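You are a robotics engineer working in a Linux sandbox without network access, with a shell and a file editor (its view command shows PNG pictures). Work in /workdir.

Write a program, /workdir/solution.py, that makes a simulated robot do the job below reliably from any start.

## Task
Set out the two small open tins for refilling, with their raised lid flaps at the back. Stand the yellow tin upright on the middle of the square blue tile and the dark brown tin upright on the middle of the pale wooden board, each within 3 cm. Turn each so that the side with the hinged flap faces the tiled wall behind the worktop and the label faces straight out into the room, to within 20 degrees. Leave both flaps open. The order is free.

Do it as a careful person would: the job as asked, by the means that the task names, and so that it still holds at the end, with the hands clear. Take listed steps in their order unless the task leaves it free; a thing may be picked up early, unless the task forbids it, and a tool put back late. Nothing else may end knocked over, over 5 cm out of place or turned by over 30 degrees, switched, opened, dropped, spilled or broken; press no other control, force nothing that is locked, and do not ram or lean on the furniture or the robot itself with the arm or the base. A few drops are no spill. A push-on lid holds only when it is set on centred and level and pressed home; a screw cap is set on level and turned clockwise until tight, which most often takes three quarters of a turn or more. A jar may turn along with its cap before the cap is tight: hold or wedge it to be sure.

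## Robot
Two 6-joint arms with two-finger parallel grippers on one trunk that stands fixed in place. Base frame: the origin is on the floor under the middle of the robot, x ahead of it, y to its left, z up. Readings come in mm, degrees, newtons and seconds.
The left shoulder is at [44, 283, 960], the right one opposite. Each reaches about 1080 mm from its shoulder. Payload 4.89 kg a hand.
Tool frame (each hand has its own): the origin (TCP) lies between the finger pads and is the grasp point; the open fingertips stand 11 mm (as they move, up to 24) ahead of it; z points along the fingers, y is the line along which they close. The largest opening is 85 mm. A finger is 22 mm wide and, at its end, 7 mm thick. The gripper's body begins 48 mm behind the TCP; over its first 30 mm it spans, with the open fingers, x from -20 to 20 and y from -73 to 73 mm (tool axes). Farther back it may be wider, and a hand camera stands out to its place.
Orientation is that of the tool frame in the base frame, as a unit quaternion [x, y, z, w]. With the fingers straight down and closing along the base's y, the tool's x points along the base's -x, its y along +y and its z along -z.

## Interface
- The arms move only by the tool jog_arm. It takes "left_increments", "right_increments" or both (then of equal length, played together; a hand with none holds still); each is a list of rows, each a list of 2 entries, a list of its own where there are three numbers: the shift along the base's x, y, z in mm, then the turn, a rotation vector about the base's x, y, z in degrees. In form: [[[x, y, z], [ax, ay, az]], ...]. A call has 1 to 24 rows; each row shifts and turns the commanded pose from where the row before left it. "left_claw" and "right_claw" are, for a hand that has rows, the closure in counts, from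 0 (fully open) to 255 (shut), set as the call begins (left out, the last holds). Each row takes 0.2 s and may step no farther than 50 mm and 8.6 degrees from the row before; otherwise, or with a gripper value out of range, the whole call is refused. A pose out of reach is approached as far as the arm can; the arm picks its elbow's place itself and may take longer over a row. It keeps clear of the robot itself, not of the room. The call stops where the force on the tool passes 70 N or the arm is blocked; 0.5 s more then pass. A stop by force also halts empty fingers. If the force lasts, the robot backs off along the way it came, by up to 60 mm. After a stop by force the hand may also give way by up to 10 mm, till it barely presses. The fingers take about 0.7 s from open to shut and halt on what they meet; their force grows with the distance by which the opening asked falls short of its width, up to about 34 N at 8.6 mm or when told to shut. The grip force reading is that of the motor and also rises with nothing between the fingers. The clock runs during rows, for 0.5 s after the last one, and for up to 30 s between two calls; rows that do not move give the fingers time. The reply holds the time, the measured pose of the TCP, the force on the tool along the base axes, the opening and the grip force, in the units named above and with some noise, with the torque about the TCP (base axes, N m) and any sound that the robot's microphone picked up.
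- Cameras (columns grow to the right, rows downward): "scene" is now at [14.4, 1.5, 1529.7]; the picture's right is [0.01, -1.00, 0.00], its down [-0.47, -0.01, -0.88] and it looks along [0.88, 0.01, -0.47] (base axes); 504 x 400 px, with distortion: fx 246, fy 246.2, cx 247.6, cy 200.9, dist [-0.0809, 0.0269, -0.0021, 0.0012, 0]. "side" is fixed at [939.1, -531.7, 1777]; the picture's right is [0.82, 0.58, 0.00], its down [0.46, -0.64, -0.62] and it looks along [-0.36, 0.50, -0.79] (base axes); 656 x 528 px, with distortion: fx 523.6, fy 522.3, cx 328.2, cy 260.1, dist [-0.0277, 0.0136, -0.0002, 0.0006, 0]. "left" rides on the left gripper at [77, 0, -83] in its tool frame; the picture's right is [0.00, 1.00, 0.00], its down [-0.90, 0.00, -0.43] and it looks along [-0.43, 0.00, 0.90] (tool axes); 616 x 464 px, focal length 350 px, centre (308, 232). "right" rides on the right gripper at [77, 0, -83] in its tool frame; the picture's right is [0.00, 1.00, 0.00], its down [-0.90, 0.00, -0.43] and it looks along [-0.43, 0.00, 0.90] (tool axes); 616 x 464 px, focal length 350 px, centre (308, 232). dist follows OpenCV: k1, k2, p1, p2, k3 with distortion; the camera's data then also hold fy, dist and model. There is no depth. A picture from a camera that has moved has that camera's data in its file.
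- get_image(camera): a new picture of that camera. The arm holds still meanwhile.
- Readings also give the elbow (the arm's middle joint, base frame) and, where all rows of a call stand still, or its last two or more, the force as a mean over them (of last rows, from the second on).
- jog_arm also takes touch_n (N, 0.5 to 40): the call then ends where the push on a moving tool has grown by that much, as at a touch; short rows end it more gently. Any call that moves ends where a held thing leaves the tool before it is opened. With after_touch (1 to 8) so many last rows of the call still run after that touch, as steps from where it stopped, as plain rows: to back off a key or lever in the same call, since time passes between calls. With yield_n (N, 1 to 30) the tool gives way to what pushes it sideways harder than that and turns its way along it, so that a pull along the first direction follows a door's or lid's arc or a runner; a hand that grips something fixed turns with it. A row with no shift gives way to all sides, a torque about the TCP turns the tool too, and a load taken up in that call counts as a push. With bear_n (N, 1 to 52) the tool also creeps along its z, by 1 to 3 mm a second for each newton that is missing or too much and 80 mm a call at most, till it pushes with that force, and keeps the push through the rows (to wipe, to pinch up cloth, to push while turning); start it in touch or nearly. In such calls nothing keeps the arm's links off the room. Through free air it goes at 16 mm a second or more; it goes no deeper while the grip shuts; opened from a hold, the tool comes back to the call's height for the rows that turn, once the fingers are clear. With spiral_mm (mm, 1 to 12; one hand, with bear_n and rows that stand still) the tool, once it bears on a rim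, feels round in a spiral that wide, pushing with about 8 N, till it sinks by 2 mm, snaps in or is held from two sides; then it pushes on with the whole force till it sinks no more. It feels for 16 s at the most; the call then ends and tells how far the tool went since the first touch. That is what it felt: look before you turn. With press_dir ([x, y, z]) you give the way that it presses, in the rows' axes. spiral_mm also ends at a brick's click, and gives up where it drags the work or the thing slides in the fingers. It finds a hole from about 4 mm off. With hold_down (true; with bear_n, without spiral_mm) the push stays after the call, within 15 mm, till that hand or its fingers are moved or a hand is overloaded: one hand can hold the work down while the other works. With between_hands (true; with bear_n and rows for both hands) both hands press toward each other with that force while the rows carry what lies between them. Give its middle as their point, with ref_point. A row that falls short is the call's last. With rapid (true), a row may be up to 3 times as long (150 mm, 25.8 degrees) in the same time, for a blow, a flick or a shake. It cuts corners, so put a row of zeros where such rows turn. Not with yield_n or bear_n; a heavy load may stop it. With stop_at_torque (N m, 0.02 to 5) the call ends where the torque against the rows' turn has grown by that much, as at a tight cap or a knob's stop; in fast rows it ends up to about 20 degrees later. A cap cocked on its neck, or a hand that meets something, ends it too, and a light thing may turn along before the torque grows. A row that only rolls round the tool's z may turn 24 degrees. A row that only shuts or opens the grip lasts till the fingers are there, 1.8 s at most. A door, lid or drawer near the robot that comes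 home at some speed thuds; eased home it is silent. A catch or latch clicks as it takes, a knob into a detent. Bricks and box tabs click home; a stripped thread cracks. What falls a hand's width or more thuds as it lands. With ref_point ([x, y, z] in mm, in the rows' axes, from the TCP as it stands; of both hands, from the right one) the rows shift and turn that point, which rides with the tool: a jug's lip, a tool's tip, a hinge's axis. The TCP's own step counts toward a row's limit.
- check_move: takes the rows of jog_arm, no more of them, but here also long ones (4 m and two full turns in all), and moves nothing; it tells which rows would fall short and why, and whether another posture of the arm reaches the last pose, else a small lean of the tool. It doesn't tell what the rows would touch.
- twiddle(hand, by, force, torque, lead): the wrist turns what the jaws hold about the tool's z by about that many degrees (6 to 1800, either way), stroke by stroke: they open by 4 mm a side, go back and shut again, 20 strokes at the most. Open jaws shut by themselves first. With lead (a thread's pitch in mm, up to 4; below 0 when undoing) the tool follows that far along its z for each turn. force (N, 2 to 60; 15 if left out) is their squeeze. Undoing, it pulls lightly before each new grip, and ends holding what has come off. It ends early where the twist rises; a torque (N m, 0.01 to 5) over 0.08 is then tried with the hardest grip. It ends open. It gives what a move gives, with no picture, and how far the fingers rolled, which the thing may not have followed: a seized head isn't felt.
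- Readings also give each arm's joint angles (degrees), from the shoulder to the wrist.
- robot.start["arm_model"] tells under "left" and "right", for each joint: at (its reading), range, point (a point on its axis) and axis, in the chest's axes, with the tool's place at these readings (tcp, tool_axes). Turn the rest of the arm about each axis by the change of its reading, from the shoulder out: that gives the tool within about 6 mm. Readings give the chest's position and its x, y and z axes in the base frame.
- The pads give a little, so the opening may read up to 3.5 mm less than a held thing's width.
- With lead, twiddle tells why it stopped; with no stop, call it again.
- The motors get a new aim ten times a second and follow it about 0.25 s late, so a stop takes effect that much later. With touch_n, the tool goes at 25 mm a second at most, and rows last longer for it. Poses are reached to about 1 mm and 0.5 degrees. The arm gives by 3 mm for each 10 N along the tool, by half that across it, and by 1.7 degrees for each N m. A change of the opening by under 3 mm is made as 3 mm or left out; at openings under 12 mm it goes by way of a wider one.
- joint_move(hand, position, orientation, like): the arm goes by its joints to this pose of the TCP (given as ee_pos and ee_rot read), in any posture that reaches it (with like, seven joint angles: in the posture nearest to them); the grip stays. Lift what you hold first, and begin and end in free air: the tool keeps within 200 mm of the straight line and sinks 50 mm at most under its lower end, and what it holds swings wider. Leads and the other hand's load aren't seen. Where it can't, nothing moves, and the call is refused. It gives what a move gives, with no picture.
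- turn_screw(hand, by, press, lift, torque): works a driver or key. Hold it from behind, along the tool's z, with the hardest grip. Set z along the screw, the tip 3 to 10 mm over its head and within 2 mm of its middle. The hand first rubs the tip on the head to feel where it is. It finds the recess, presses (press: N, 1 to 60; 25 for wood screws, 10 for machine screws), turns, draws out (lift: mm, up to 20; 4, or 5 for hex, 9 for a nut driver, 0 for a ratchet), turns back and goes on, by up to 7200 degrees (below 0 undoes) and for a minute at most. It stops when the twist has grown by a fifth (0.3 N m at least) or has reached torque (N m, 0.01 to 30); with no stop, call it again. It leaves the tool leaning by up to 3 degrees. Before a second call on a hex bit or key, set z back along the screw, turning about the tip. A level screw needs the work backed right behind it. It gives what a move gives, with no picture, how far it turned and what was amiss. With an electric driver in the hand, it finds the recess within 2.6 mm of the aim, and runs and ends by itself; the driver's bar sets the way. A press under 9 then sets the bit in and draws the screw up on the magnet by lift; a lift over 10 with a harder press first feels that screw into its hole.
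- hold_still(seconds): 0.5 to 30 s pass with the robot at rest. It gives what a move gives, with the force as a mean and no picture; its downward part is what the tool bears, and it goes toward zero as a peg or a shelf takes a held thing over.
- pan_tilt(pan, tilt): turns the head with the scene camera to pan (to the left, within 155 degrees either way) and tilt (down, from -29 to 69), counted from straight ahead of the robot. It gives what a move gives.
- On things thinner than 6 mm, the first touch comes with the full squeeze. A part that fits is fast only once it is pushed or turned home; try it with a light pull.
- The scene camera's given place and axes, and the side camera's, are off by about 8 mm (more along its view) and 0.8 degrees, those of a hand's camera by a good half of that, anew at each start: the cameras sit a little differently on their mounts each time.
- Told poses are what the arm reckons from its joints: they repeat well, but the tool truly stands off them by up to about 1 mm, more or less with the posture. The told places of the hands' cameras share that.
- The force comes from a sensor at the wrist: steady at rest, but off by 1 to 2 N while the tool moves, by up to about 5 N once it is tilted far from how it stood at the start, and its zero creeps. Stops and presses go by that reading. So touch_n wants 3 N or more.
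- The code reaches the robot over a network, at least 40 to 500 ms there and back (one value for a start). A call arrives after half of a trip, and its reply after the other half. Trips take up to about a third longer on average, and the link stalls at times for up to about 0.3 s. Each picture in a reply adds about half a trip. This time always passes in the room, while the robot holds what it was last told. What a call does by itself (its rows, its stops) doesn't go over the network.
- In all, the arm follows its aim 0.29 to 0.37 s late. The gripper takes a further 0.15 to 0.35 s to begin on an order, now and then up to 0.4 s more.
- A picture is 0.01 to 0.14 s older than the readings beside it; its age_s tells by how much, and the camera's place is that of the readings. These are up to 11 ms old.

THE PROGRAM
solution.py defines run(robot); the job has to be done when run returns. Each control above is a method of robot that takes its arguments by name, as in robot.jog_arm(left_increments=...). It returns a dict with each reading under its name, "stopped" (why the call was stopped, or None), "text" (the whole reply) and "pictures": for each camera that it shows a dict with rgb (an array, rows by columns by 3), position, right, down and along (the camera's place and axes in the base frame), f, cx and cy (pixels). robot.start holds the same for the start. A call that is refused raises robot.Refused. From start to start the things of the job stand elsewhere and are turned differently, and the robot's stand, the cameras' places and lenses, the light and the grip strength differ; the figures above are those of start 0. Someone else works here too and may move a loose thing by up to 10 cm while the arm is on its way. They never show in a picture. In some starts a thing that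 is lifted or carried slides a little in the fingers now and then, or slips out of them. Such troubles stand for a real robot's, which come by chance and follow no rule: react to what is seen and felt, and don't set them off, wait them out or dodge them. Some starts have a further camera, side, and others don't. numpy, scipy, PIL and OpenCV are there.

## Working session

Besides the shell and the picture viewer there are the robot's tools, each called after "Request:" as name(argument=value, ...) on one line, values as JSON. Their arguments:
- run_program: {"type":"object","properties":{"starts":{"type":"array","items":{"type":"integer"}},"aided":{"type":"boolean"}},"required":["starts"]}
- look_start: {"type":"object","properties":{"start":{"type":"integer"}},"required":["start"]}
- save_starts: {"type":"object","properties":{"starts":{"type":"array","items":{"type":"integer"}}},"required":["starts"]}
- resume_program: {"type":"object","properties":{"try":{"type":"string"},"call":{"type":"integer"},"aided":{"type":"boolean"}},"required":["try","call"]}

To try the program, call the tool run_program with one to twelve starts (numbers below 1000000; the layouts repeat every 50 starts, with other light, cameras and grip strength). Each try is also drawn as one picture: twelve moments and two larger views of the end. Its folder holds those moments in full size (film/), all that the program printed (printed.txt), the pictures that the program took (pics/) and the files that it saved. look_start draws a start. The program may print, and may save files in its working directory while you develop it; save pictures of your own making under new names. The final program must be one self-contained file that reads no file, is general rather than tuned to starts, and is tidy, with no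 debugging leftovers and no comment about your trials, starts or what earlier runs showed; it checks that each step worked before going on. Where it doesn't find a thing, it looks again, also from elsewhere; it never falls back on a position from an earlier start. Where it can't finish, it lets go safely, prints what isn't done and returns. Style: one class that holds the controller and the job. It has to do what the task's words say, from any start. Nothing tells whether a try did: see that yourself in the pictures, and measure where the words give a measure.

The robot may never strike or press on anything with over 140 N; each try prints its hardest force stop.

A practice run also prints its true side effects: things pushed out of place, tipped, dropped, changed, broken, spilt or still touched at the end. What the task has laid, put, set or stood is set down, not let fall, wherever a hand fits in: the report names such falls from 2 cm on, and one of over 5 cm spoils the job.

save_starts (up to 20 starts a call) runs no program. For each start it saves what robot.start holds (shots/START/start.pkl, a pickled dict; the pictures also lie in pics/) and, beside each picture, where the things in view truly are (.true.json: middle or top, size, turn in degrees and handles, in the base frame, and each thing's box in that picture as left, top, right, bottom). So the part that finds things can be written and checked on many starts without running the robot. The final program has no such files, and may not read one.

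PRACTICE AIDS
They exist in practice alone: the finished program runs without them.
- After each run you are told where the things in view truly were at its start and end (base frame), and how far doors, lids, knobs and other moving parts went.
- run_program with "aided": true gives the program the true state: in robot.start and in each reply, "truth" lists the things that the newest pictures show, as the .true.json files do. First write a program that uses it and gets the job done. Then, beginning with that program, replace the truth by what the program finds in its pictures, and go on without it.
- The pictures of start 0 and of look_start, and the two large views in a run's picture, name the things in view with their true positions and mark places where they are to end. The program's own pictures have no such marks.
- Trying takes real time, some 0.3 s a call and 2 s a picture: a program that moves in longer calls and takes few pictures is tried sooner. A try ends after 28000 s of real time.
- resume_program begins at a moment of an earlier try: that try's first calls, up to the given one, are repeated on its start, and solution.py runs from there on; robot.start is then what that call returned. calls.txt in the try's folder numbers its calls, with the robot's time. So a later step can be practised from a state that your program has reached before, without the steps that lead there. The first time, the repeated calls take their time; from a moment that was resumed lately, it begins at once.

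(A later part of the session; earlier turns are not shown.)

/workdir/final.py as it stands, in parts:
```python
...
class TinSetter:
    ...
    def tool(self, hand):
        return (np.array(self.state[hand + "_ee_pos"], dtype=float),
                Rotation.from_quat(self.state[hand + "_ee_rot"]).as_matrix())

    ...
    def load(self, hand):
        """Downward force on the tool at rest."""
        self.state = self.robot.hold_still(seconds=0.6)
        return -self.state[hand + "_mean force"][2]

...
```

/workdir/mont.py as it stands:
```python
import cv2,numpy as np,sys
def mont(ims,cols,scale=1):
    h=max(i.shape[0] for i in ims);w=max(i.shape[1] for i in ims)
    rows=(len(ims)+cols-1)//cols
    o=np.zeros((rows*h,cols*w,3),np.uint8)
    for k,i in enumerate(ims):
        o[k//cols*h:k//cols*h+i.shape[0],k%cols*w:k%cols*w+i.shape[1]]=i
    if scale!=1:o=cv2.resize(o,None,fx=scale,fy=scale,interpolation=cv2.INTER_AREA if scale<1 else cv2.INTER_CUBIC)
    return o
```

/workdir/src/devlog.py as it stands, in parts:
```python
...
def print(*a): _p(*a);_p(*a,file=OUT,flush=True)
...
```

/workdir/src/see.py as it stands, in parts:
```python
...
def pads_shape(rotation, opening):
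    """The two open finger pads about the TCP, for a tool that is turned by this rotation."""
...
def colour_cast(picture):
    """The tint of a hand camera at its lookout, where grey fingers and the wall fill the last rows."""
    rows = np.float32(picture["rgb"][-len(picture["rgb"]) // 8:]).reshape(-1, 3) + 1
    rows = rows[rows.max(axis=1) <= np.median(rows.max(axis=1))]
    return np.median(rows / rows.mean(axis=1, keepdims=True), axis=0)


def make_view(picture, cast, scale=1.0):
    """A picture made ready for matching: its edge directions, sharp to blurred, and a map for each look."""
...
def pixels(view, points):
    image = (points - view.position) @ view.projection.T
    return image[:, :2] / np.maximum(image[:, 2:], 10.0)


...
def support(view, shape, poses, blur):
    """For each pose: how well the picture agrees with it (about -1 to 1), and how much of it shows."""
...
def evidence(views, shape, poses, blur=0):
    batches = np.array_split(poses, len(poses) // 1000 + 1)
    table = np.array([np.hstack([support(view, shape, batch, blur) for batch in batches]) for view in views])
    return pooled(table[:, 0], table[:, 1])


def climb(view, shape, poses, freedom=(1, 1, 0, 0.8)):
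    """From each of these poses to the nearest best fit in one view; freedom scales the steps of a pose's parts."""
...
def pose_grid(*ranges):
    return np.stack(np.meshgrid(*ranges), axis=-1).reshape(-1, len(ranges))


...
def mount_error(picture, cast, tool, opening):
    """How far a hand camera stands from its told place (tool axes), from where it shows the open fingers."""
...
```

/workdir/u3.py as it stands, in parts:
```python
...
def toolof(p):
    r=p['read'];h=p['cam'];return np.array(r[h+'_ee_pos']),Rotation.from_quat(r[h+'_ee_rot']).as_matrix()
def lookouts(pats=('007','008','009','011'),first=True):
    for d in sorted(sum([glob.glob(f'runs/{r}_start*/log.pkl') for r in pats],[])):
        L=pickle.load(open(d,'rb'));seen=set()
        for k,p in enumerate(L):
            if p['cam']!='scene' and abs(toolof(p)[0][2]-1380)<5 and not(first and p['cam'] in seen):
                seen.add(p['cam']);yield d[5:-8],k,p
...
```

Request:
run_program(starts=[13,18,1,6,16,22,63,68,51,56,66,72])

```text
start 13: the program ran to its end; ended at 197 s after 90 calls; force stops 0; side effects: none; picture: runs/012_start13/film.png
truly, at the start (base frame, mm): kitchen caddy middle [794.0, 411.0, 955.0], turned -47.0 degrees; floured board middle [860.0, 20.0, 906.0], turned 180.0 degrees; kitchen caddy middle [848.0, -399.0, 955.0], turned 178.0 degrees; tile trivet middle [966.0, -209.0, 906.0], turned -81.0 degrees; kitchen caddy lid middle [846.0, -459.0, 1056.0], turned to 105.0 degrees (shut 0.0, open 105.0)
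truly, at the end (base frame, mm): kitchen caddy middle [859.0, 23.0, 967.0], turned -89.0 degrees; floured board middle [860.0, 20.0, 906.0], turned 180.0 degrees; kitchen caddy middle [970.0, -207.0, 967.0], turned -90.0 degrees; tile trivet middle [966.0, -209.0, 906.0], turned -81.0 degrees
truly, parts that move: kitchen caddy lid turns from 0 (shut) to 105 (open) degrees: 105 at the start, 103.6 to 105 on the way, 103.7 at the end; kitchen caddy lid turns from 0 (shut) to 105 (open) degrees: 105 at the start, 105 to 105 on the way, 105 at the end; capsule coffee machine power button slides from 0 (shut) to 4 (open) mm: -0 at the start, -0 to -0 on the way, -0 at the end; capsule coffee machine brew lever turns from -24 (shut) to 24 (open) degrees: -24 at the start, -24 to -24 on the way, -24 at the end; microwave time dial turns from 0 (shut) to 330 (open) degrees: 0 at the start, 0 to 0 on the way, 0 at the end; capsule coffee machine lid turns from 0 (shut) to 80 (open) degrees: -0 at the start, -0 to -0 on the way, -0 at the end; microwave start button slides from 0 (shut) to 2 (open) mm: -0 at the start, -0 to -0 on the way, -0 at the end; kitchen caddy lid turns from 0 (shut) to 105 (open) degrees: 105 at the start, 105 to 105 on the way, 105 at the end
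The yellow tin did not arrive in the fingers; looking again.
The brown tin did not arrive in the fingers; looking again.
Done: the yellow tin stands on the tile.
Done: the brown tin stands on the board.

start 18: the program ran to its end; ended at 435 s after 237 calls; force stops 0; side effects: none; picture: runs/012_start18/film.png
truly, at the start (base frame, mm): kitchen caddy middle [689.0, 325.0, 955.0], turned -106.0 degrees; floured board middle [810.0, 20.0, 906.0], turned 180.0 degrees; kitchen caddy middle [911.0, -242.0, 955.0], turned 94.0 degrees; tile trivet middle [727.0, -213.0, 906.0], turned -175.0 degrees; kitchen caddy lid middle [746.0, 308.0, 1056.0], turned to 105.0 degrees (shut 0.0, open 105.0); kitchen caddy lid middle [852.0, -247.0, 1056.0], turned to 105.0 degrees (shut 0.0, open 105.0); capsule coffee machine brew lever middle [913.0, 311.0, 1123.0], turned to -24.0 degrees (shut -24.0, open 24.0); capsule coffee machine power button middle [921.0, 377.0, 1128.0], slid to -0.0 (shut 0.0, open 4.0)
truly, at the end (base frame, mm): kitchen caddy middle [810.0, 16.0, 967.0], turned -90.0 degrees; floured board middle [810.0, 20.0, 906.0], turned 180.0 degrees; kitchen caddy middle [723.0, -215.0, 967.0], turned -90.0 degrees; tile trivet middle [727.0, -213.0, 906.0], turned -175.0 degrees; kitchen caddy lid middle [783.0, -215.0, 1068.0], turned to 105.0 degrees (shut 0.0, open 105.0); capsule coffee machine brew lever middle [913.0, 311.0, 1123.0], turned to -24.0 degrees (shut -24.0, open 24.0)
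truly, parts that move: kitchen caddy lid turns from 0 (shut) to 105 (open) degrees: 105 at the start, 105 to 105 on the way, 105 at the end; kitchen caddy lid turns from 0 (shut) to 105 (open) degrees: 105 at the start, 105 to 105 on the way, 105 at the end; capsule coffee machine brew lever turns from -24 (shut) to 24 (open) degrees: -24 at the start, -24 to -24 on the way, -24 at the end; capsule coffee machine power button slides from 0 (shut) to 4 (open) mm: -0 at the start, -0 to -0 on the way, -0 at the end; microwave time dial turns from 0 (shut) to 330 (open) degrees: 0 at the start, 0 to 0 on the way, 0 at the end; capsule coffee machine lid turns from 0 (shut) to 80 (open) degrees: -0 at the start, -0 to -0 on the way, -0 at the end; kitchen caddy lid turns from 0 (shut) to 105 (open) degrees: 105 at the start, 105 to 105 on the way, 105 at the end; kitchen caddy lid turns from 0 (shut) to 105 (open) degrees: 105 at the start, 104.9 to 105 on the way, 104.9 at the end
The hand did not meet the yellow tin where it was seen; looking again.
The hand did not meet the yellow tin where it was seen; looking again.
The hand did not meet the yellow tin where it was seen; looking again.
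The hand did not meet the yellow tin where it was seen; looking again.
The hand did not meet the yellow tin where it was seen; looking again.
The hand did not meet the yellow tin where it was seen; looking again.
The hand did not meet the yellow tin where it was seen; looking again.
The hand did not meet the yellow tin where it was seen; looking again.
The yellow tin did not arrive in the fingers; looking again.
The brown tin did not arrive in the fingers; looking again.
The hand did not meet the brown tin where it was seen; looking again.
Done: the yellow tin stands on the tile.
Done: the brown tin stands on the board.

start 1: the program ran to its end; ended at 251 s after 122 calls; force stops 0; side effects: none; picture: runs/012_start1/film.png
truly, at the start (base frame, mm): kitchen caddy middle [756.0, 375.0, 955.0], turned -167.0 degrees; floured board middle [860.0, 20.0, 906.0], turned 180.0 degrees; kitchen caddy middle [889.0, -444.0, 955.0], turned -91.0 degrees; tile trivet middle [920.0, -209.0, 906.0], turned 79.0 degrees; kitchen caddy lid middle [770.0, 317.0, 1056.0], turned to 105.0 degrees (shut 0.0, open 105.0); kitchen caddy lid middle [948.0, -445.0, 1056.0], turned to 105.0 degrees (shut 0.0, open 105.0); gas cooker oven lamp button middle [659.0, -555.0, 822.0], slid to -0.0 (shut 0.0, open 4.0)
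truly, at the end (base frame, mm): kitchen caddy middle [860.0, 30.0, 967.0], turned -90.0 degrees; floured board middle [860.0, 20.0, 906.0], turned 180.0 degrees; kitchen caddy middle [916.0, -210.0, 967.0], turned -90.0 degrees; tile trivet middle [920.0, -209.0, 906.0], turned 79.0 degrees
truly, parts that move: kitchen caddy lid turns from 0 (shut) to 105 (open) degrees: 105 at the start, 105 to 105 on the way, 105 at the end; kitchen caddy lid turns from 0 (shut) to 105 (open) degrees: 105 at the start, 105 to 105 on the way, 105 at the end; gas cooker oven lamp button slides from 0 (shut) to 4 (open) mm: -0 at the start, -0 to -0 on the way, -0 at the end; kitchen caddy lid turns from 0 (shut) to 105 (open) degrees: 105 at the start, 95.6 to 105 on the way, 95.7 at the end; capsule coffee machine power button slides from 0 (shut) to 4 (open) mm: -0 at the start, -0 to -0 on the way, -0 at the end; capsule coffee machine brew lever turns from -24 (shut) to 24 (open) degrees: -24 at the start, -24 to -24 on the way, -24 at the end; microwave time dial turns from 0 (shut) to 330 (open) degrees: 0 at the start, 0 to 0 on the way, 0 at the end; capsule coffee machine lid turns from 0 (shut) to 80 (open) degrees: -0 at the start, -0 to -0 on the way, -0 at the end
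The hand did not meet the yellow tin where it was seen; looking again.
The hand did not meet the yellow tin where it was seen; looking again.
The brown tin did not arrive in the fingers; looking again.
The brown tin did not arrive in the fingers; looking again.
The brown tin did not arrive in the fingers; looking again.
Done: the yellow tin stands on the tile.
Done: the brown tin stands on the board.

start 6: the program ran to its end; ended at 132 s after 60 calls; force stops 0; side effects: none; picture: runs/012_start6/film.png
truly, at the start (base frame, mm): kitchen caddy middle [768.0, 343.0, 955.0], turned 84.0 degrees; floured board middle [860.0, 20.0, 906.0], turned 180.0 degrees; kitchen caddy middle [784.0, -438.0, 955.0], turned -78.0 degrees; tile trivet middle [996.0, -282.0, 906.0], turned 115.0 degrees; kitchen caddy lid middle [709.0, 349.0, 1056.0], turned to 105.0 degrees (shut 0.0, open 105.0); kitchen caddy lid middle [842.0, -426.0, 1056.0], turned to 105.0 degrees (shut 0.0, open 105.0)
truly, at the end (base frame, mm): kitchen caddy middle [857.0, 21.0, 967.0], turned -90.0 degrees; floured board middle [860.0, 20.0, 906.0], turned 180.0 degrees; kitchen caddy middle [996.0, -285.0, 967.0], turned -90.0 degrees; tile trivet middle [996.0, -282.0, 906.0], turned 115.0 degrees
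truly, parts that move: kitchen caddy lid turns from 0 (shut) to 105 (open) degrees: 105 at the start, 105 to 105 on the way, 105 at the end; kitchen caddy lid turns from 0 (shut) to 105 (open) degrees: 105 at the start, 105 to 105 on the way, 105 at the end; capsule coffee machine brew lever turns from -24 (shut) to 24 (open) degrees: -24 at the start, -24 to -24 on the way, -24 at the end; capsule coffee machine power button slides from 0 (shut) to 4 (open) mm: -0 at the start, -0 to -0 on the way, -0 at the end; microwave time dial turns from 0 (shut) to 330 (open) degrees: 0 at the start, 0 to 0 on the way, 0 at the end; capsule coffee machine lid turns from 0 (shut) to 80 (open) degrees: -0 at the start, -0 to -0 on the way, -0 at the end; gas cooker oven lamp button slides from 0 (shut) to 4 (open) mm: -0 at the start, -0 to -0 on the way, -0 at the end; gas cooker large ring knob turns from 0 (shut) to 160 (open) degrees: -0 at the start, -0 to -0 on the way, -0 at the end
Done: the yellow tin stands on the tile.
Done: the brown tin stands on the board.

start 16: the program ran to its end; ended at 147 s after 79 calls; force stops 0; side effects: none; picture: runs/012_start16/film.png
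truly, at the start (base frame, mm): kitchen caddy middle [766.0, 193.0, 955.0], turned 122.0 degrees; floured board middle [824.0, -16.0, 906.0], turned -179.0 degrees; kitchen caddy middle [751.0, -383.0, 955.0], turned -131.0 degrees; tile trivet middle [958.0, -338.0, 906.0], turned -131.0 degrees; kitchen caddy lid middle [796.0, -422.0, 1056.0], turned to 105.0 degrees (shut 0.0, open 105.0)
truly, at the end (base frame, mm): kitchen caddy middle [827.0, -20.0, 967.0], turned -90.0 degrees; floured board middle [824.0, -16.0, 906.0], turned -179.0 degrees; kitchen caddy middle [955.0, -345.0, 967.0], turned -90.0 degrees; tile trivet middle [958.0, -338.0, 906.0], turned -131.0 degrees
truly, parts that move: kitchen caddy lid turns from 0 (shut) to 105 (open) degrees: 105 at the start, 105 to 105 on the way, 105 at the end; kitchen caddy lid turns from 0 (shut) to 105 (open) degrees: 105 at the start, 105 to 105 on the way, 105 at the end; kitchen caddy lid turns from 0 (shut) to 105 (open) degrees: 105 at the start, 105 to 105 on the way, 105 at the end; capsule coffee machine brew lever turns from -24 (shut) to 24 (open) degrees: -24 at the start, -24 to -24 on the way, -24 at the end; capsule coffee machine power button slides from 0 (shut) to 4 (open) mm: -0 at the start, -0 to -0 on the way, -0 at the end; capsule coffee machine lid turns from 0 (shut) to 80 (open) degrees: -0 at the start, -0 to -0 on the way, -0 at the end; gas cooker oven lamp button slides from 0 (shut) to 4 (open) mm: -0 at the start, -0 to -0 on the way, -0 at the end; gas cooker large ring knob turns from 0 (shut) to 160 (open) degrees: -0 at the start, -0 to -0 on the way, -0 at the end
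The yellow tin did not arrive in the fingers; looking again.
Done: the yellow tin stands on the tile.
Done: the brown tin stands on the board.

start 22: the program ran to its end; ended at 161 s after 86 calls; force stops 0; side effects: none; picture: runs/012_start22/film.png
truly, at the start (base frame, mm): kitchen caddy middle [778.0, 397.0, 955.0], turned -112.0 degrees; floured board middle [806.0, 44.0, 906.0], turned -58.0 degrees; kitchen caddy middle [969.0, -372.0, 955.0], turned 101.0 degrees; tile trivet middle [800.0, -259.0, 906.0], turned 100.0 degrees
truly, at the end (base frame, mm): kitchen caddy middle [802.0, 45.0, 967.0], turned -90.0 degrees; floured board middle [806.0, 44.0, 906.0], turned -58.0 degrees; kitchen caddy middle [802.0, -263.0, 967.0], turned -90.0 degrees; tile trivet middle [800.0, -259.0, 906.0], turned 100.0 degrees; kitchen caddy lid middle [861.0, -262.0, 1068.0], turned to 104.9 degrees (shut 0.0, open 105.0); kitchen caddy lid middle [861.0, 44.0, 1068.0], turned to 105.0 degrees (shut 0.0, open 105.0)
truly, parts that move: kitchen caddy lid turns from 0 (shut) to 105 (open) degrees: 105 at the start, 104.9 to 105 on the way, 104.9 at the end; capsule coffee machine power button slides from 0 (shut) to 4 (open) mm: -0 at the start, -0 to -0 on the way, -0 at the end; capsule coffee machine brew lever turns from -24 (shut) to 24 (open) degrees: -24 at the start, -24 to -24 on the way, -24 at the end; microwave time dial turns from 0 (shut) to 330 (open) degrees: 0 at the start, 0 to 0 on the way, 0 at the end; capsule coffee machine lid turns from 0 (shut) to 80 (open) degrees: -0 at the start, -0 to -0 on the way, -0 at the end; microwave start button slides from 0 (shut) to 2 (open) mm: -0 at the start, -0 to -0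 on the way, -0 at the end; kitchen caddy lid turns from 0 (shut) to 105 (open) degrees: 105 at the start, 105 to 105 on the way, 105 at the end; gas cooker oven lamp button slides from 0 (shut) to 4 (open) mm: -0 at the start, -0 to -0 on the way, -0 at the end
The hand did not meet the brown tin where it was seen; looking again.
Done: the yellow tin stands on the tile.
Done: the brown tin stands on the board.

start 63: the program ran to its end; ended at 130 s after 60 calls; force stops 0; side effects: none; picture: runs/012_start63/film.png
truly, at the start (base frame, mm): kitchen caddy middle [794.0, 411.0, 955.0], turned -47.0 degrees; floured board middle [860.0, 20.0, 906.0], turned 180.0 degrees; kitchen caddy middle [848.0, -399.0, 955.0], turned 178.0 degrees; tile trivet middle [966.0, -209.0, 906.0], turned -81.0 degrees; kitchen caddy lid middle [846.0, -459.0, 1056.0], turned to 105.0 degrees (shut 0.0, open 105.0); gas cooker oven lamp button middle [659.0, -555.0, 822.0], slid to -0.0 (shut 0.0, open 4.0)
truly, at the end (base frame, mm): kitchen caddy middle [850.0, 22.0, 967.0], turned -90.0 degrees; floured board middle [860.0, 20.0, 906.0], turned 180.0 degrees; kitchen caddy middle [970.0, -208.0, 967.0], turned -90.0 degrees; tile trivet middle [966.0, -209.0, 906.0], turned -81.0 degrees
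truly, parts that move: kitchen caddy lid turns from 0 (shut) to 105 (open) degrees: 105 at the start, 105 to 105 on the way, 105 at the end; gas cooker oven lamp button slides from 0 (shut) to 4 (open) mm: -0 at the start, -0 to -0 on the way, -0 at the end; kitchen caddy lid turns from 0 (shut) to 105 (open) degrees: 105 at the start, 105 to 105 on the way, 105 at the end; capsule coffee machine power button slides from 0 (shut) to 4 (open) mm: -0 at the start, -0 to -0 on the way, -0 at the end; capsule coffee machine brew lever turns from -24 (shut) to 24 (open) degrees: -24 at the start, -24 to -24 on the way, -24 at the end; microwave time dial turns from 0 (shut) to 330 (open) degrees: 0 at the start, 0 to 0 on the way, 0 at the end; capsule coffee machine lid turns from 0 (shut) to 80 (open) degrees: -0 at the start, -0 to -0 on the way, -0 at the end; kitchen caddy lid turns from 0 (shut) to 105 (open) degrees: 105 at the start, 105 to 105 on the way, 105 at the end
Done: the yellow tin stands on the tile.
Done: the brown tin stands on the board.

start 68: the program ran to its end; ended at 163 s after 86 calls; force stops 0; side effects: none; picture: runs/012_start68/film.png
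truly, at the start (base frame, mm): kitchen caddy middle [689.0, 325.0, 955.0], turned -106.0 degrees; floured board middle [810.0, 20.0, 906.0], turned 180.0 degrees; kitchen caddy middle [911.0, -242.0, 955.0], turned 94.0 degrees; tile trivet middle [727.0, -213.0, 906.0], turned -175.0 degrees; kitchen caddy lid middle [746.0, 308.0, 1056.0], turned to 105.0 degrees (shut 0.0, open 105.0); kitchen caddy lid middle [852.0, -247.0, 1056.0], turned to 105.0 degrees (shut 0.0, open 105.0); capsule coffee machine brew lever middle [913.0, 311.0, 1123.0], turned to -24.0 degrees (shut -24.0, open 24.0); capsule coffee machine power button middle [921.0, 377.0, 1128.0], slid to -0.0 (shut 0.0, open 4.0)
truly, at the end (base frame, mm): kitchen caddy middle [813.0, 18.0, 967.0], turned -90.0 degrees; floured board middle [810.0, 20.0, 906.0], turned 180.0 degrees; kitchen caddy middle [726.0, -213.0, 967.0], turned -90.0 degrees; tile trivet middle [727.0, -213.0, 906.0], turned -175.0 degrees; kitchen caddy lid middle [785.0, -213.0, 1068.0], turned to 105.0 degrees (shut 0.0, open 105.0); capsule coffee machine brew lever middle [913.0, 311.0, 1123.0], turned to -24.0 degrees (shut -24.0, open 24.0)
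truly, parts that move: kitchen caddy lid turns from 0 (shut) to 105 (open) degrees: 105 at the start, 105 to 105 on the way, 105 at the end; kitchen caddy lid turns from 0 (shut) to 105 (open) degrees: 105 at the start, 105 to 105 on the way, 105 at the end; capsule coffee machine brew lever turns from -24 (shut) to 24 (open) degrees: -24 at the start, -24 to -24 on the way, -24 at the end; capsule coffee machine power button slides from 0 (shut) to 4 (open) mm: -0 at the start, -0 to -0 on the way, -0 at the end; microwave time dial turns from 0 (shut) to 330 (open) degrees: 0 at the start, 0 to 0 on the way, 0 at the end; capsule coffee machine lid turns from 0 (shut) to 80 (open) degrees: -0 at the start, -0 to -0 on the way, -0 at the end; kitchen caddy lid turns from 0 (shut) to 105 (open) degrees: 105 at the start, 105 to 105 on the way, 105 at the end; gas cooker oven lamp button slides from 0 (shut) to 4 (open) mm: -0 at the start, -0 to -0 on the way, -0 at the end
The hand did not meet the brown tin where it was seen; looking again.
Done: the yellow tin stands on the tile.
Done: the brown tin stands on the board.

start 51: the program ran to its end; ended at 150 s after 67 calls; force stops 0; side effects: none; picture: runs/012_start51/film.png
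truly, at the start (base frame, mm): kitchen caddy middle [756.0, 375.0, 955.0], turned -167.0 degrees; floured board middle [860.0, 20.0, 906.0], turned 180.0 degrees; kitchen caddy middle [889.0, -444.0, 955.0], turned -91.0 degrees; tile trivet middle [920.0, -209.0, 906.0], turned 79.0 degrees; kitchen caddy lid middle [770.0, 317.0, 1056.0], turned to 105.0 degrees (shut 0.0, open 105.0)
truly, at the end (base frame, mm): kitchen caddy middle [864.0, 20.0, 967.0], turned -90.0 degrees; floured board middle [860.0, 20.0, 906.0], turned 180.0 degrees; kitchen caddy middle [920.0, -213.0, 967.0], turned -90.0 degrees; tile trivet middle [920.0, -209.0, 906.0], turned 79.0 degrees
truly, parts that move: kitchen caddy lid turns from 0 (shut) to 105 (open) degrees: 105 at the start, 105 to 105 on the way, 105 at the end; capsule coffee machine power button slides from 0 (shut) to 4 (open) mm: -0 at the start, -0 to -0 on the way, -0 at the end; capsule coffee machine brew lever turns from -24 (shut) to 24 (open) degrees: -24 at the start, -24 to -24 on the way, -24 at the end; microwave time dial turns from 0 (shut) to 330 (open) degrees: 0 at the start, 0 to 0 on the way, 0 at the end; capsule coffee machine lid turns from 0 (shut) to 80 (open) degrees: -0 at the start, -0 to -0 on the way, -0 at the end; microwave start button slides from 0 (shut) to 2 (open) mm: -0 at the start, -0 to -0 on the way, -0 at the end; microwave stop button slides from 0 (shut) to 2 (open) mm: -0 at the start, -0 to -0 on the way, -0 at the end; microwave door turns from 0 (shut) to 100 (open) degrees: 0 at the start, 0 to 0 on the way, 0 at the end
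The hand did not meet the yellow tin where it was seen; looking again.
Done: the yellow tin stands on the tile.
Done: the brown tin stands on the board.

start 56: the program ran to its end; ended at 157 s after 78 calls; force stops 0; side effects: none; picture: runs/012_start56/film.png
truly, at the start (base frame, mm): kitchen caddy middle [768.0, 343.0, 955.0], turned 84.0 degrees; floured board middle [860.0, 20.0, 906.0], turned 180.0 degrees; kitchen caddy middle [784.0, -438.0, 955.0], turned -78.0 degrees; tile trivet middle [996.0, -282.0, 906.0], turned 115.0 degrees; kitchen caddy lid middle [709.0, 349.0, 1056.0], turned to 105.0 degrees (shut 0.0, open 105.0); kitchen caddy lid middle [842.0, -426.0, 1056.0], turned to 105.0 degrees (shut 0.0, open 105.0)
truly, at the end (base frame, mm): kitchen caddy middle [855.0, 20.0, 967.0], turned -90.0 degrees; floured board middle [860.0, 20.0, 906.0], turned 180.0 degrees; kitchen caddy middle [997.0, -287.0, 967.0], turned -90.0 degrees; tile trivet middle [996.0, -282.0, 906.0], turned 115.0 degrees
truly, parts that move: kitchen caddy lid turns from 0 (shut) to 105 (open) degrees: 105 at the start, 105 to 105 on the way, 105 at the end; kitchen caddy lid turns from 0 (shut) to 105 (open) degrees: 105 at the start, 105 to 105 on the way, 105 at the end; capsule coffee machine brew lever turns from -24 (shut) to 24 (open) degrees: -24 at the start, -24 to -24 on the way, -24 at the end; capsule coffee machine power button slides from 0 (shut) to 4 (open) mm: -0 at the start, -0 to -0 on the way, -0 at the end; microwave time dial turns from 0 (shut) to 330 (open) degrees: 0 at the start, 0 to 0 on the way, 0 at the end; capsule coffee machine lid turns from 0 (shut) to 80 (open) degrees: -0 at the start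, -0 to -0 on the way, -0 at the end; gas cooker oven lamp button slides from 0 (shut) to 4 (open) mm: -0 at the start, -0 to -0 on the way, -0 at the end; gas cooker large ring knob turns from 0 (shut) to 160 (open) degrees: -0 at the start, -0 to -0 on the way, -0 at the end
The brown tin did not arrive in the fingers; looking again.
Done: the yellow tin stands on the tile.
Done: the brown tin stands on the board.

start 66: the program ran to its end; ended at 117 s after 60 calls; force stops 0; side effects: none; picture: runs/012_start66/film.png
truly, at the start (base frame, mm): kitchen caddy middle [766.0, 193.0, 955.0], turned 122.0 degrees; floured board middle [824.0, -16.0, 906.0], turned -179.0 degrees; kitchen caddy middle [751.0, -383.0, 955.0], turned -131.0 degrees; tile trivet middle [958.0, -338.0, 906.0], turned -131.0 degrees; kitchen caddy lid middle [796.0, -422.0, 1056.0], turned to 105.0 degrees (shut 0.0, open 105.0); gas cooker oven lamp button middle [659.0, -555.0, 822.0], slid to -0.0 (shut 0.0, open 4.0)
truly, at the end (base frame, mm): kitchen caddy middle [816.0, -17.0, 967.0], turned -90.0 degrees; floured board middle [824.0, -16.0, 906.0], turned -179.0 degrees; kitchen caddy middle [953.0, -342.0, 967.0], turned -91.0 degrees; tile trivet middle [958.0, -338.0, 906.0], turned -131.0 degrees
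truly, parts that move: kitchen caddy lid turns from 0 (shut) to 105 (open) degrees: 105 at the start, 105 to 105 on the way, 105 at the end; gas cooker oven lamp button slides from 0 (shut) to 4 (open) mm: -0 at the start, -0 to -0 on the way, -0 at the end; kitchen caddy lid turns from 0 (shut) to 105 (open) degrees: 105 at the start, 105 to 105 on the way, 105 at the end; kitchen caddy lid turns from 0 (shut) to 105 (open) degrees: 105 at the start, 105 to 105 on the way, 105 at the end; capsule coffee machine brew lever turns from -24 (shut) to 24 (open) degrees: -24 at the start, -24 to -24 on the way, -24 at the end; capsule coffee machine power button slides from 0 (shut) to 4 (open) mm: -0 at the start, -0 to -0 on the way, -0 at the end; capsule coffee machine lid turns from 0 (shut) to 80 (open) degrees: -0 at the start, -0 to -0 on the way, -0 at the end; gas cooker large ring knob turns from 0 (shut) to 160 (open) degrees: -0 at the start, -0 to -0 on the way, -0 at the end
Done: the yellow tin stands on the tile.
Done: the brown tin stands on the board.

start 72: the program ran to its end; ended at 155 s after 78 calls; force stops 0; side effects: none; picture: runs/012_start72/film.png
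truly, at the start (base frame, mm): kitchen caddy middle [778.0, 397.0, 955.0], turned -112.0 degrees; floured board middle [806.0, 44.0, 906.0], turned -58.0 degrees; kitchen caddy middle [969.0, -372.0, 955.0], turned 101.0 degrees; tile trivet middle [800.0, -259.0, 906.0], turned 100.0 degrees; kitchen caddy lid middle [833.0, 374.0, 1056.0], turned to 105.0 degrees (shut 0.0, open 105.0)
truly, at the end (base frame, mm): kitchen caddy middle [804.0, 40.0, 967.0], turned -90.0 degrees; floured board middle [806.0, 44.0, 906.0], turned -58.0 degrees; kitchen caddy middle [790.0, -261.0, 967.0], turned -90.0 degrees; tile trivet middle [800.0, -259.0, 906.0], turned 100.0 degrees; kitchen caddy lid middle [849.0, -261.0, 1068.0], turned to 104.5 degrees (shut 0.0, open 105.0)
truly, parts that move: kitchen caddy lid turns from 0 (shut) to 105 (open) degrees: 105 at the start, 104.5 to 105 on the way, 104.5 at the end; capsule coffee machine power button slides from 0 (shut) to 4 (open) mm: -0 at the start, -0 to -0 on the way, -0 at the end; capsule coffee machine brew lever turns from -24 (shut) to 24 (open) degrees: -24 at the start, -24 to -24 on the way, -24 at the end; microwave time dial turns from 0 (shut) to 330 (open) degrees: 0 at the start, 0 to 0 on the way, 0 at the end; capsule coffee machine lid turns from 0 (shut) to 80 (open) degrees: -0 at the start, -0 to -0 on the way, -0 at the end; microwave start button slides from 0 (shut) to 2 (open) mm: -0 at the start, -0 to -0 on the way, -0 at the end; kitchen caddy lid turns from 0 (shut) to 105 (open) degrees: 105 at the start, 105 to 105 on the way, 105 at the end; gas cooker oven lamp button slides from 0 (shut) to 4 (open) mm: -0 at the start, -0 to -0 on the way, -0 at the end
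Done: the yellow tin stands on the tile.
Done: the brown tin stands on the board.
```

```bash
cd /workdir && for s in 18 1; do grep -E "mount|PLAN|9801|did not|CHECK|LEFT|left the" runs/012_start$s/dev.txt | grep -v mount | cut -c1-170 | head -40; echo; done; grep -n "pic\|9801" runs/012_start18/dev.txt | grep -B1 9801 | grep pic | tr '\n' ' '
```

```text
CHECK yellow tin it stands 190 mm from the middle and is turned by 175 degrees [ 910.76 -241.18  900.   -175.2 ] [ 723.13 -214.2   900.      5.1 ] 15.0
PLAN yellow tin (73, array([ 67., -32., 186.]), array([-0.26,  0.  , -0.97]), array([ 723., -214.,  958.,  -60.]))
      fit yellow tin 1 9801 [ 912. -246.  900. -174.] 15.0 s 0.64 m 0.39 w 0.64
      fit yellow tin 1 9801 [ 716. -212.  912.  -60.] 15.0 s 0.58 m 0.37 w 0.58
CHECK yellow tin it stands 6 mm from the middle and is turned by 60 degrees [ 691.86 -236.51  912.    -60.17] [ 694.53 -230.9   900.      5.71] 15.0
PLAN yellow tin (3, array([-44.,   0.,  98.]), array([ 0.,  0., -1.]), array([ 695., -231.,  958.,    0.]))
      fit yellow tin 1 9801 [ 713. -242.  912.  -57.] 15.0 s 0.46 m 0.23 w 0.46
      fit yellow tin 1 9801 [ 718. -229.  912.    1.] 15.0 s 0.53 m 0.12 w 0.53
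CHECK yellow tin it stands 23 mm from the middle and is turned by 0 degrees [ 669.16 -230.78  912.      0.47] [ 691.5  -236.4   900.      1.64] 15.0
PLAN yellow tin (0, array([-44.,   0.,  98.]), array([ 0.,  0., -1.]), array([ 692., -236.,  958.,   -0.]))
      fit yellow tin 1 9801 [ 678. -190.  912.   -1.] 15.0 s 0.59 m 0.22 w 0.59
The hand did not meet the yellow tin where it was seen; looking again.
CHECK yellow tin it stands 23 mm from the middle and is turned by 1 degrees [ 670.23 -230.87  912.      0.54] [ 692.56 -234.04  900.      2.4 ] 15.0
PLAN yellow tin (0, array([-44.,   0.,  98.]), array([ 0.,  0., -1.]), array([ 693., -234.,  958.,    0.]))
      fit yellow tin 1 9801 [ 721. -228.  912.   -3.] 15.0 s 0.53 m 0.23 w 0.53
The hand did not meet the yellow tin where it was seen; looking again.
CHECK yellow tin it stands 24 mm from the middle and is turned by 1 degrees [ 670.53 -230.07  912.      0.63] [ 694.88 -232.15  900.      3.01] 15.0
PLAN yellow tin (4, array([-44.,   0.,  98.]), array([ 0.,  0., -1.]), array([ 695., -232.,  958.,    0.]))
      fit yellow tin 1 9801 [ 679. -190.  912.   -2.] 15.0 s 0.60 m 0.26 w 0.60
The hand did not meet the yellow tin where it was seen; looking again.
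CHECK yellow tin it stands 23 mm from the middle and is turned by 0 degrees [ 670.02 -230.72  912.     -0.09] [ 692.52 -234.26  900.      1.89] 15.0
PLAN yellow tin (4, array([-44.,   0.,  98.]), array([ 0.,  0., -1.]), array([ 693., -234.,  958.,   -0.]))
      fit yellow tin 1 9801 [ 721. -229.  912.   -2.] 15.0 s 0.51 m 0.21 w 0.51
The hand did not meet the yellow tin where it was seen; looking again.
CHECK yellow tin it stands 22 mm from the middle and is turned by 1 degrees [ 667.51 -231.53  912.      0.61] [ 689.48 -234.1   900.      3.12] 15.0
PLAN yellow tin (5, array([-44.,   0.,  98.]), array([-0.  , -0.26, -0.97]), array([ 689., -234.,  958.,    0.]))
      fit yellow tin 1 9801 [ 678. -186.  912.   -1.] 15.0 s 0.58 m 0.16 w 0.58
The hand did not meet the yellow tin where it was seen; looking again.
CHECK yellow tin it stands 23 mm from the middle and is turned by 1 degrees [ 669.94 -230.65  912.      0.65] [ 692.51 -233.12  900.      1.89] 15.0
PLAN yellow tin (5, array([-44.,   0.,  98.]), array([-0.  , -0.26, -0.97]), array([ 693., -233.,  958.,    0.]))
      fit yellow tin 1 9801 [ 738. -224.  912.   -3.] 15.0 s 0.40 m 0.13 w 0.40
The hand did not meet the yellow tin where it was seen; looking again.
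CHECK yellow tin it stands 23 mm from the middle and is turned by 1 degrees [ 670.01 -231.2   912.      0.63] [ 693.   -232.99  900.      3.1 ] 15.0
PLAN yellow tin (5, array([-44.,   0.,  98.]), array([ 0.  ,  0.26, -0.97]), array([ 693., -233.,  958.,    0.]))
      fit yellow tin 1 9801 [ 680. -193.  912.   -4.] 15.0 s 0.56 m 0.36 w 0.56
The hand did not meet the yellow tin where it was seen; looking again.
CHECK yellow tin it stands 23 mm from the middle and is turned by 0 degrees [ 668.74 -230.9   912.      0.  ] [ 690.94 -235.16  900.      2.39] 15.0
PLAN yellow tin (4, array([-44.,   0.,  98.]), array([ 0.  ,  0.26, -0.97]), array([ 691., -235.,  958.,    0.]))
      fit yellow tin 1 9801 [ 718. -232.  912.    0.] 15.0 s 0.50 m 0.22 w 0.50
The hand did not meet the yellow tin where it was seen; looking again.

CHECK yellow tin it stands 237 mm from the middle and is turned by 0 degrees [ 891.25 -443.06  900.      0.  ] [ 917.   -207.33  900.     78.9 ] 15.0
PLAN yellow tin (10, array([  6., -52.,  98.]), array([ 0.26,  0.  , -0.97]), array([ 917., -207.,  958.,    0.]))
      fit yellow tin 1 9801 [ 933. -414.  900.   -6.] 15.0 s 0.66 m 0.50 w 0.66
The hand did not meet the yellow tin where it was seen; looking again.
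CHECK yellow tin it stands 209 mm from the middle and is turned by 7 degrees [ 924.64 -401.91  900.     -7.28] [ 903.96 -194.19  900.     78.9 ] 15.0
PLAN yellow tin (9, array([-44.,   0.,  98.]), array([ 0.  ,  0.26, -0.97]), array([ 904., -194.,  958.,   -0.]))
      fit yellow tin 1 9801 [ 953. -409.  900.   -2.] 15.0 s 0.58 m 0.29 w 0.58
The hand did not meet the yellow tin where it was seen; looking again.
CHECK yellow tin it stands 205 mm from the middle and is turned by 7 degrees [ 934.77 -412.44  900.     -6.62] [ 916.35 -207.97  900.     79.42] 15.0
PLAN yellow tin (12, array([-44.,   0.,  98.]), array([ 0.  ,  0.26, -0.97]), array([ 916., -208.,  958.,    0.]))
      fit yellow tin 1 9801 [ 932. -412.  900.   -7.] 15.0 s 0.80 m 0.29 w 0.80
      fit yellow tin 1 9801 [ 915. -208.  912.   -1.] 15.0 s 0.73 m 0.22 w 0.73
CHECK yellow tin None [ 917.53 -207.01  912.      0.67] [ 919.28 -207.76  900.     79.52] 15.0
CHECK brown tin it stands 367 mm from the middle and is turned by 77 degrees [756.71 378.66 900.   -76.97] [862.43  27.59 900.     0.  ] 15.0
PLAN brown tin (13, array([ 6., 52., 98.]), array([ 0.26,  0.  , -0.97]), array([862.,  28., 958.,   0.]))
      fit brown tin 1 9801 [755. 373. 900. -76.] 15.0 s 0.63 m 0.27 w 0.63
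    jog_arm left 5 {} t 121.2 [806.4, 380.1, 1056.2] F [-0.6, -0.1, 0.3] w 0.0 STOP stopped in row 5 (left hand): the held thing left the tool; the commanded pose is now 
The brown tin did not arrive in the fingers; looking again.
      fit brown tin 1 9801 [756. 371. 900. -74.] 15.0 s 0.57 m 0.21 w 0.57
CHECK brown tin it stands 365 mm from the middle and is turned by 77 degrees [757.33 377.1  900.   -76.27] [860.    26.93 900.     1.2 ] 15.0
PLAN brown tin (13, array([-44.,   0.,  98.]), array([-0.  , -0.26, -0.97]), array([860.,  27., 958.,   1.]))
      fit brown tin 1 9801 [760. 376. 900. -79.] 15.0 s 0.63 m 0.23 w 0.63
    jog_arm left 22 {'touch_n': 8} t 153.5 [763.2, 338.1, 1056.6] F [-0.2, 0.8, 0.8] w 0.0 STOP stopped in row 6 (left hand): the held thing left the tool; the commanded 
The brown tin did not arrive in the fingers; looking again.
      fit brown tin 1 9801 [775. 338. 900. -64.] 15.0 s 0.59 m 0.08 w 0.59
CHECK brown tin it stands 327 mm from the middle and is turned by 62 degrees [775.77 342.03 900.   -61.66] [860.16  26.45 900.     0.53] 7.0
PLAN brown tin (17, array([ 6., 52., 98.]), array([ 0.26,  0.  , -0.97]), array([860.,  26., 958.,   0.]))
      fit brown tin 1 9801 [776. 338. 900. -62.] 7.0 s 0.67 m 0.26 w 0.67
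    jog_arm left 5 {} t 178.8 [823.8, 357.3, 1055.8] F [-0.8, -0.5, 0.2] w 0.0 STOP stopped in row 5 (left hand): the held thing left the tool; the commanded pose is now 
The brown tin did not arrive in the fingers; looking again.
      fit brown tin 1 9801 [821. 330. 900. -36.] 7.0 s 0.64 m 0.38 w 0.64
CHECK brown tin it stands 311 mm from the middle and is turned by 35 degrees [819.87 334.74 900.   -35.32] [859.84  26.82 900.     0.  ] 7.0
PLAN brown tin (12, array([-44.,   0.,  98.]), array([-0.  , -0.26, -0.97]), array([860.,  27., 958.,   0.]))
      fit brown tin 1 9801 [818. 328. 900. -35.] 7.0 s 0.69 m 0.21 w 0.69
      fit brown tin 1 9801 [861.  29. 912.  -0.] 7.0 s 0.64 m 0.30 w 0.64
CHECK brown tin None [861.39  33.98 912.     0.72] [861.48  25.62 900.     0.6 ] 7.0
CHECK yellow tin None [ 907.5  -229.63  912.      0.73] [ 914.41 -228.08  900.     80.1 ] 7.0

27:    pic 4 40:    pic 5 57:    pic 8 70:    pic 9 87:    pic 12 105:    pic 15 123:    pic 18 141:    pic 21 159:    pic 24 177:    pic 27 195:    pic 30 213:    pic 33 231:    pic 36 239:    pic 37 256:    pic 40 269:    pic 41 286:    pic 44 299:    pic 45 316:    pic 48 329:    pic 49 358:    pic 54 370:    pic 55 387:    pic 58 405:    pic 61 418:    pic 62 
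```

```bash
cd /workdir && for s in 18 1 13 63; do grep -E "mount" runs/012_start$s/dev.txt | tr -s ' ' | tr '\n' ' '; echo; done; python - <<'E'
import pickle,cv2,numpy as np
from mont import mont
L=pickle.load(open('runs/012_start18/log.pkl','rb'))
cv2.imwrite('v/u2.png',mont([L[k]['rgb'][...,::-1] for k in (2,6,10,13)],2,.7))
for k in (2,6,10,13): print(L[k]['read']['right_grip_width'],L[k]['read']['right_ee_pos'],L[k]['position'],L[k].get('age_s'))
E
```

```text
 mount [ 3.78 -4.36 -3.02]  mount [-0.52 2. 1.32]  mount [ 27.53 -19.01 -22.24]  mount [ 26.84 -17.83 -23.41]  mount [ 26.27 -17.43 -22.29]  mount [ 25.16 -16.75 -21.97]  mount [ 26.93 -17.52 -22.63]  mount [ 27.91 -18.25 -23.7 ]  mount [ 25.58 -16.74 -22. ]  mount [ 26.53 -17.59 -22.9 ]  mount [ 26.68 -17.86 -22.18]  mount [ 29.23 -19.77 -24.46]  mount [ 28.14 -18.54 -23.01]  mount [ 27.33 -17.86 -22.7 ]  mount [-0.78 1.62 1.78]  mount [ 25.28 -16.37 -21.59]  mount [ 4.34 -4.38 -3.37]  mount [ 4.19 -4. -2.95]  mount [ 4.34 -3.99 -3.38]  mount [ 4.37 -3.63 -2.79]  mount [ 25.94 -16.71 -22.53] 
 mount [-6.25 1.74 1.16]  mount [ 3.6 4.86 -0.99]  mount [ 17.53 16.01 -12.09]  mount [3.24 4.76 0.06]  mount [3.25 4.75 0.07]  mount [-5.67 1.25 0.61]  mount [-5.62 1.12 1.2 ]  mount [-6.02 1.64 1.51]  mount [-5.42 1.62 0.15]  mount [-5.44 1.99 0.96]  mount [ 2.24 -13.78 21.24] 
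 mount [ 2.27 1.24 -1.21]  mount [-4.63 2.02 15.54]  mount [-4.97 2. 16.04]  mount [-4.5 1.98 16.31]  mount [ 1.96 1.5 -1.73]  mount [ 2.55 1.26 -1.49]  mount [ 2.09 1.65 -1.75]  mount [-4.71 2.38 16.55] 
 mount [-1.86 1.24 -4.57]  mount [1.85 0.75 2.8 ]  mount [1.09 0.75 4.18]  mount [-2.27 1.61 -4.27]  mount [-2.53 1.5 -4.19]  mount [1.6 1.14 3.25] 
85.2 [580.0, -299.7, 1379.6] [ 482.8 -300.2 1439.1] 0.095
85.2 [580.2, -300.6, 1380.5] [ 482.3 -300.4 1440.7] 0.095
85.2 [579.8, -299.5, 1380.7] [ 482.2 -299.6 1440.2] 0.114
85.2 [579.1, -300.8, 1379.1] [ 481.9 -301.1 1439.1] 0.099
```

View /workdir/v/u2.png

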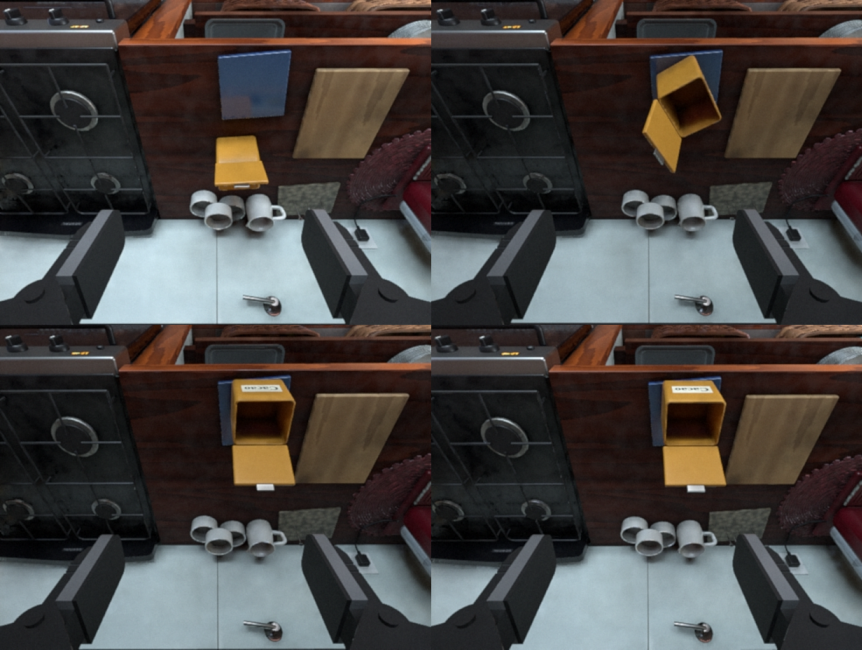

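```bash
cd /workdir && nproc && cat > u8.py <<'E'
from u3 import *
from multiprocessing import Pool
cv2.setNumThreads(1)
P=list(lookouts(('007','008','009','011','012'),False))
def one(i):
    d,k,p=P[i];tool=toolof(p);w=p['read'][p['cam']+'_grip_width']
    view,shape=make_view(p,colour_cast(p),0.5),pads_shape(tool[1],w)
    axes=np.array([p['right'],p['down'],p['along']]);out=[]
    for st,n in (((2,2,3),16),((2,2,3),100),((1.5,1.5,1.5),16)):
        shifts=pose_grid(np.arange(-15,16,st[0]),np.arange(-15,16,st[1]),np.arange(-30,31,st[2]))@axes
        grid=np.pad(tool[0]+shifts,((0,0),(0,1)))
        e=evidence([view],shape,grid,blur=2);seeds=grid[np.argsort(-e)[:n]]
        poses=climb(view,shape,seeds,freedom=(.25,.25,.25,0));sc=evidence([view],shape,poses)
        out.append(np.r_[axes@(tool[0]-poses[sc.argmax(),:3]),sc.max(),e.max()])
    return out
if __name__=='__main__':
    R=np.array(Pool(8).map(one,range(len(P))));key=[(d.split('_')[1],p['cam']) for d,k,p in P]
    best=R[np.arange(len(R)),R[...,3].argmax(1)]
    ref={k:np.median([b[:3] for b,kk in zip(best,key) if kk==k],0) for k in set(key)}
    err=np.linalg.norm(R[...,:3]-np.array([ref[k] for k in key])[:,None],axis=-1)
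    for j in range(R.shape[1]):
        bad=err[:,j]>3;print(len(R),'bad',bad.sum(),'good score min %.2f'%R[~bad,j,3].min(),'bad scores',np.round(np.sort(R[bad,j,3])[::-1][:8],2).tolist(),{key[i] for i in np.flatnonzero(bad)})
E
python u8.py
```

```text
2
368 bad 34 good score min 0.48 bad scores [0.69, 0.69, 0.69, 0.64, 0.64, 0.64, 0.63, 0.63] {('start15', 'right'), ('start18', 'right'), ('start17', 'right'), ('start56', 'right'), ('start12', 'right'), ('start13', 'right'), ('start20', 'right'), ('start68', 'right')}
368 bad 23 good score min 0.49 bad scores [0.7, 0.69, 0.69, 0.69, 0.64, 0.64, 0.63, 0.62] {('start17', 'right'), ('start18', 'right')}
368 bad 31 good score min 0.49 bad scores [0.7, 0.7, 0.69, 0.69, 0.64, 0.64, 0.63, 0.63] {('start15', 'left'), ('start1', 'right'), ('start15', 'right'), ('start14', 'right'), ('start18', 'right'), ('start3', 'right'), ('start17', 'right'), ('start13', 'right')}
```

```bash
cd /workdir && cat > u9.py <<'E'
from u3 import *
P=[x for x in lookouts(('007','012'),False) if x[2]['cam']=='right' and x[0] in('012_start18','007_start17','012_start1','007_start15')]
ims=[];seen=set()
for d,k,p in P:
    tool=toolof(p);w=p['read']['right_grip_width'];c=colour_cast(p)
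    e=mount_error(p,c,tool,w);key=(d,np.linalg.norm(e)>18)
    if key in seen: continue
    seen.add(key)
    v=make_view(p,c,0.5);sh=pads_shape(tool[1],w);n=len(sh.tangents);pos=tool[0]-tool[1]@e
    print(d,k,e,'%.2f'%evidence([v],sh,np.r_[pos,0][None])[0],np.round(support(v,sh,np.r_[pos,0][None],0),2).ravel().tolist())
    im=np.uint8(255*(np.ascontiguousarray(p['rgb'][...,::-1])/255.)**.6)
    for u in pixels(v,sh.points[:n]+pos)*2: cv2.circle(im,tuple(np.int32(u)),1,(0,0,255),-1)
    ims.append(im[220:])
cv2.imwrite('v/u2.png',mont(ims,2))
E
python u9.py
```

```text
007_start15 1 [-1.9 -1.6  0.7] 0.69 [0.83, 0.57]
007_start15 20 [ 13.1   9.2 -12.5] 0.58 [0.68, 0.58]
007_start17 1 [-3.   0.4  7.1] 0.71 [0.85, 0.58]
007_start17 20 [ 20.3 -17.5 -10.8] 0.56 [0.66, 0.59]
012_start1 2 [ 3.6  4.9 -1. ] 0.70 [0.83, 0.58]
012_start1 5 [ 17.5  16.  -12.1] 0.50 [0.59, 0.58]
012_start18 2 [-0.5  2.   1.3] 0.69 [0.82, 0.58]
012_start18 6 [ 27.5 -19.  -22.2] 0.51 [0.61, 0.58]
```

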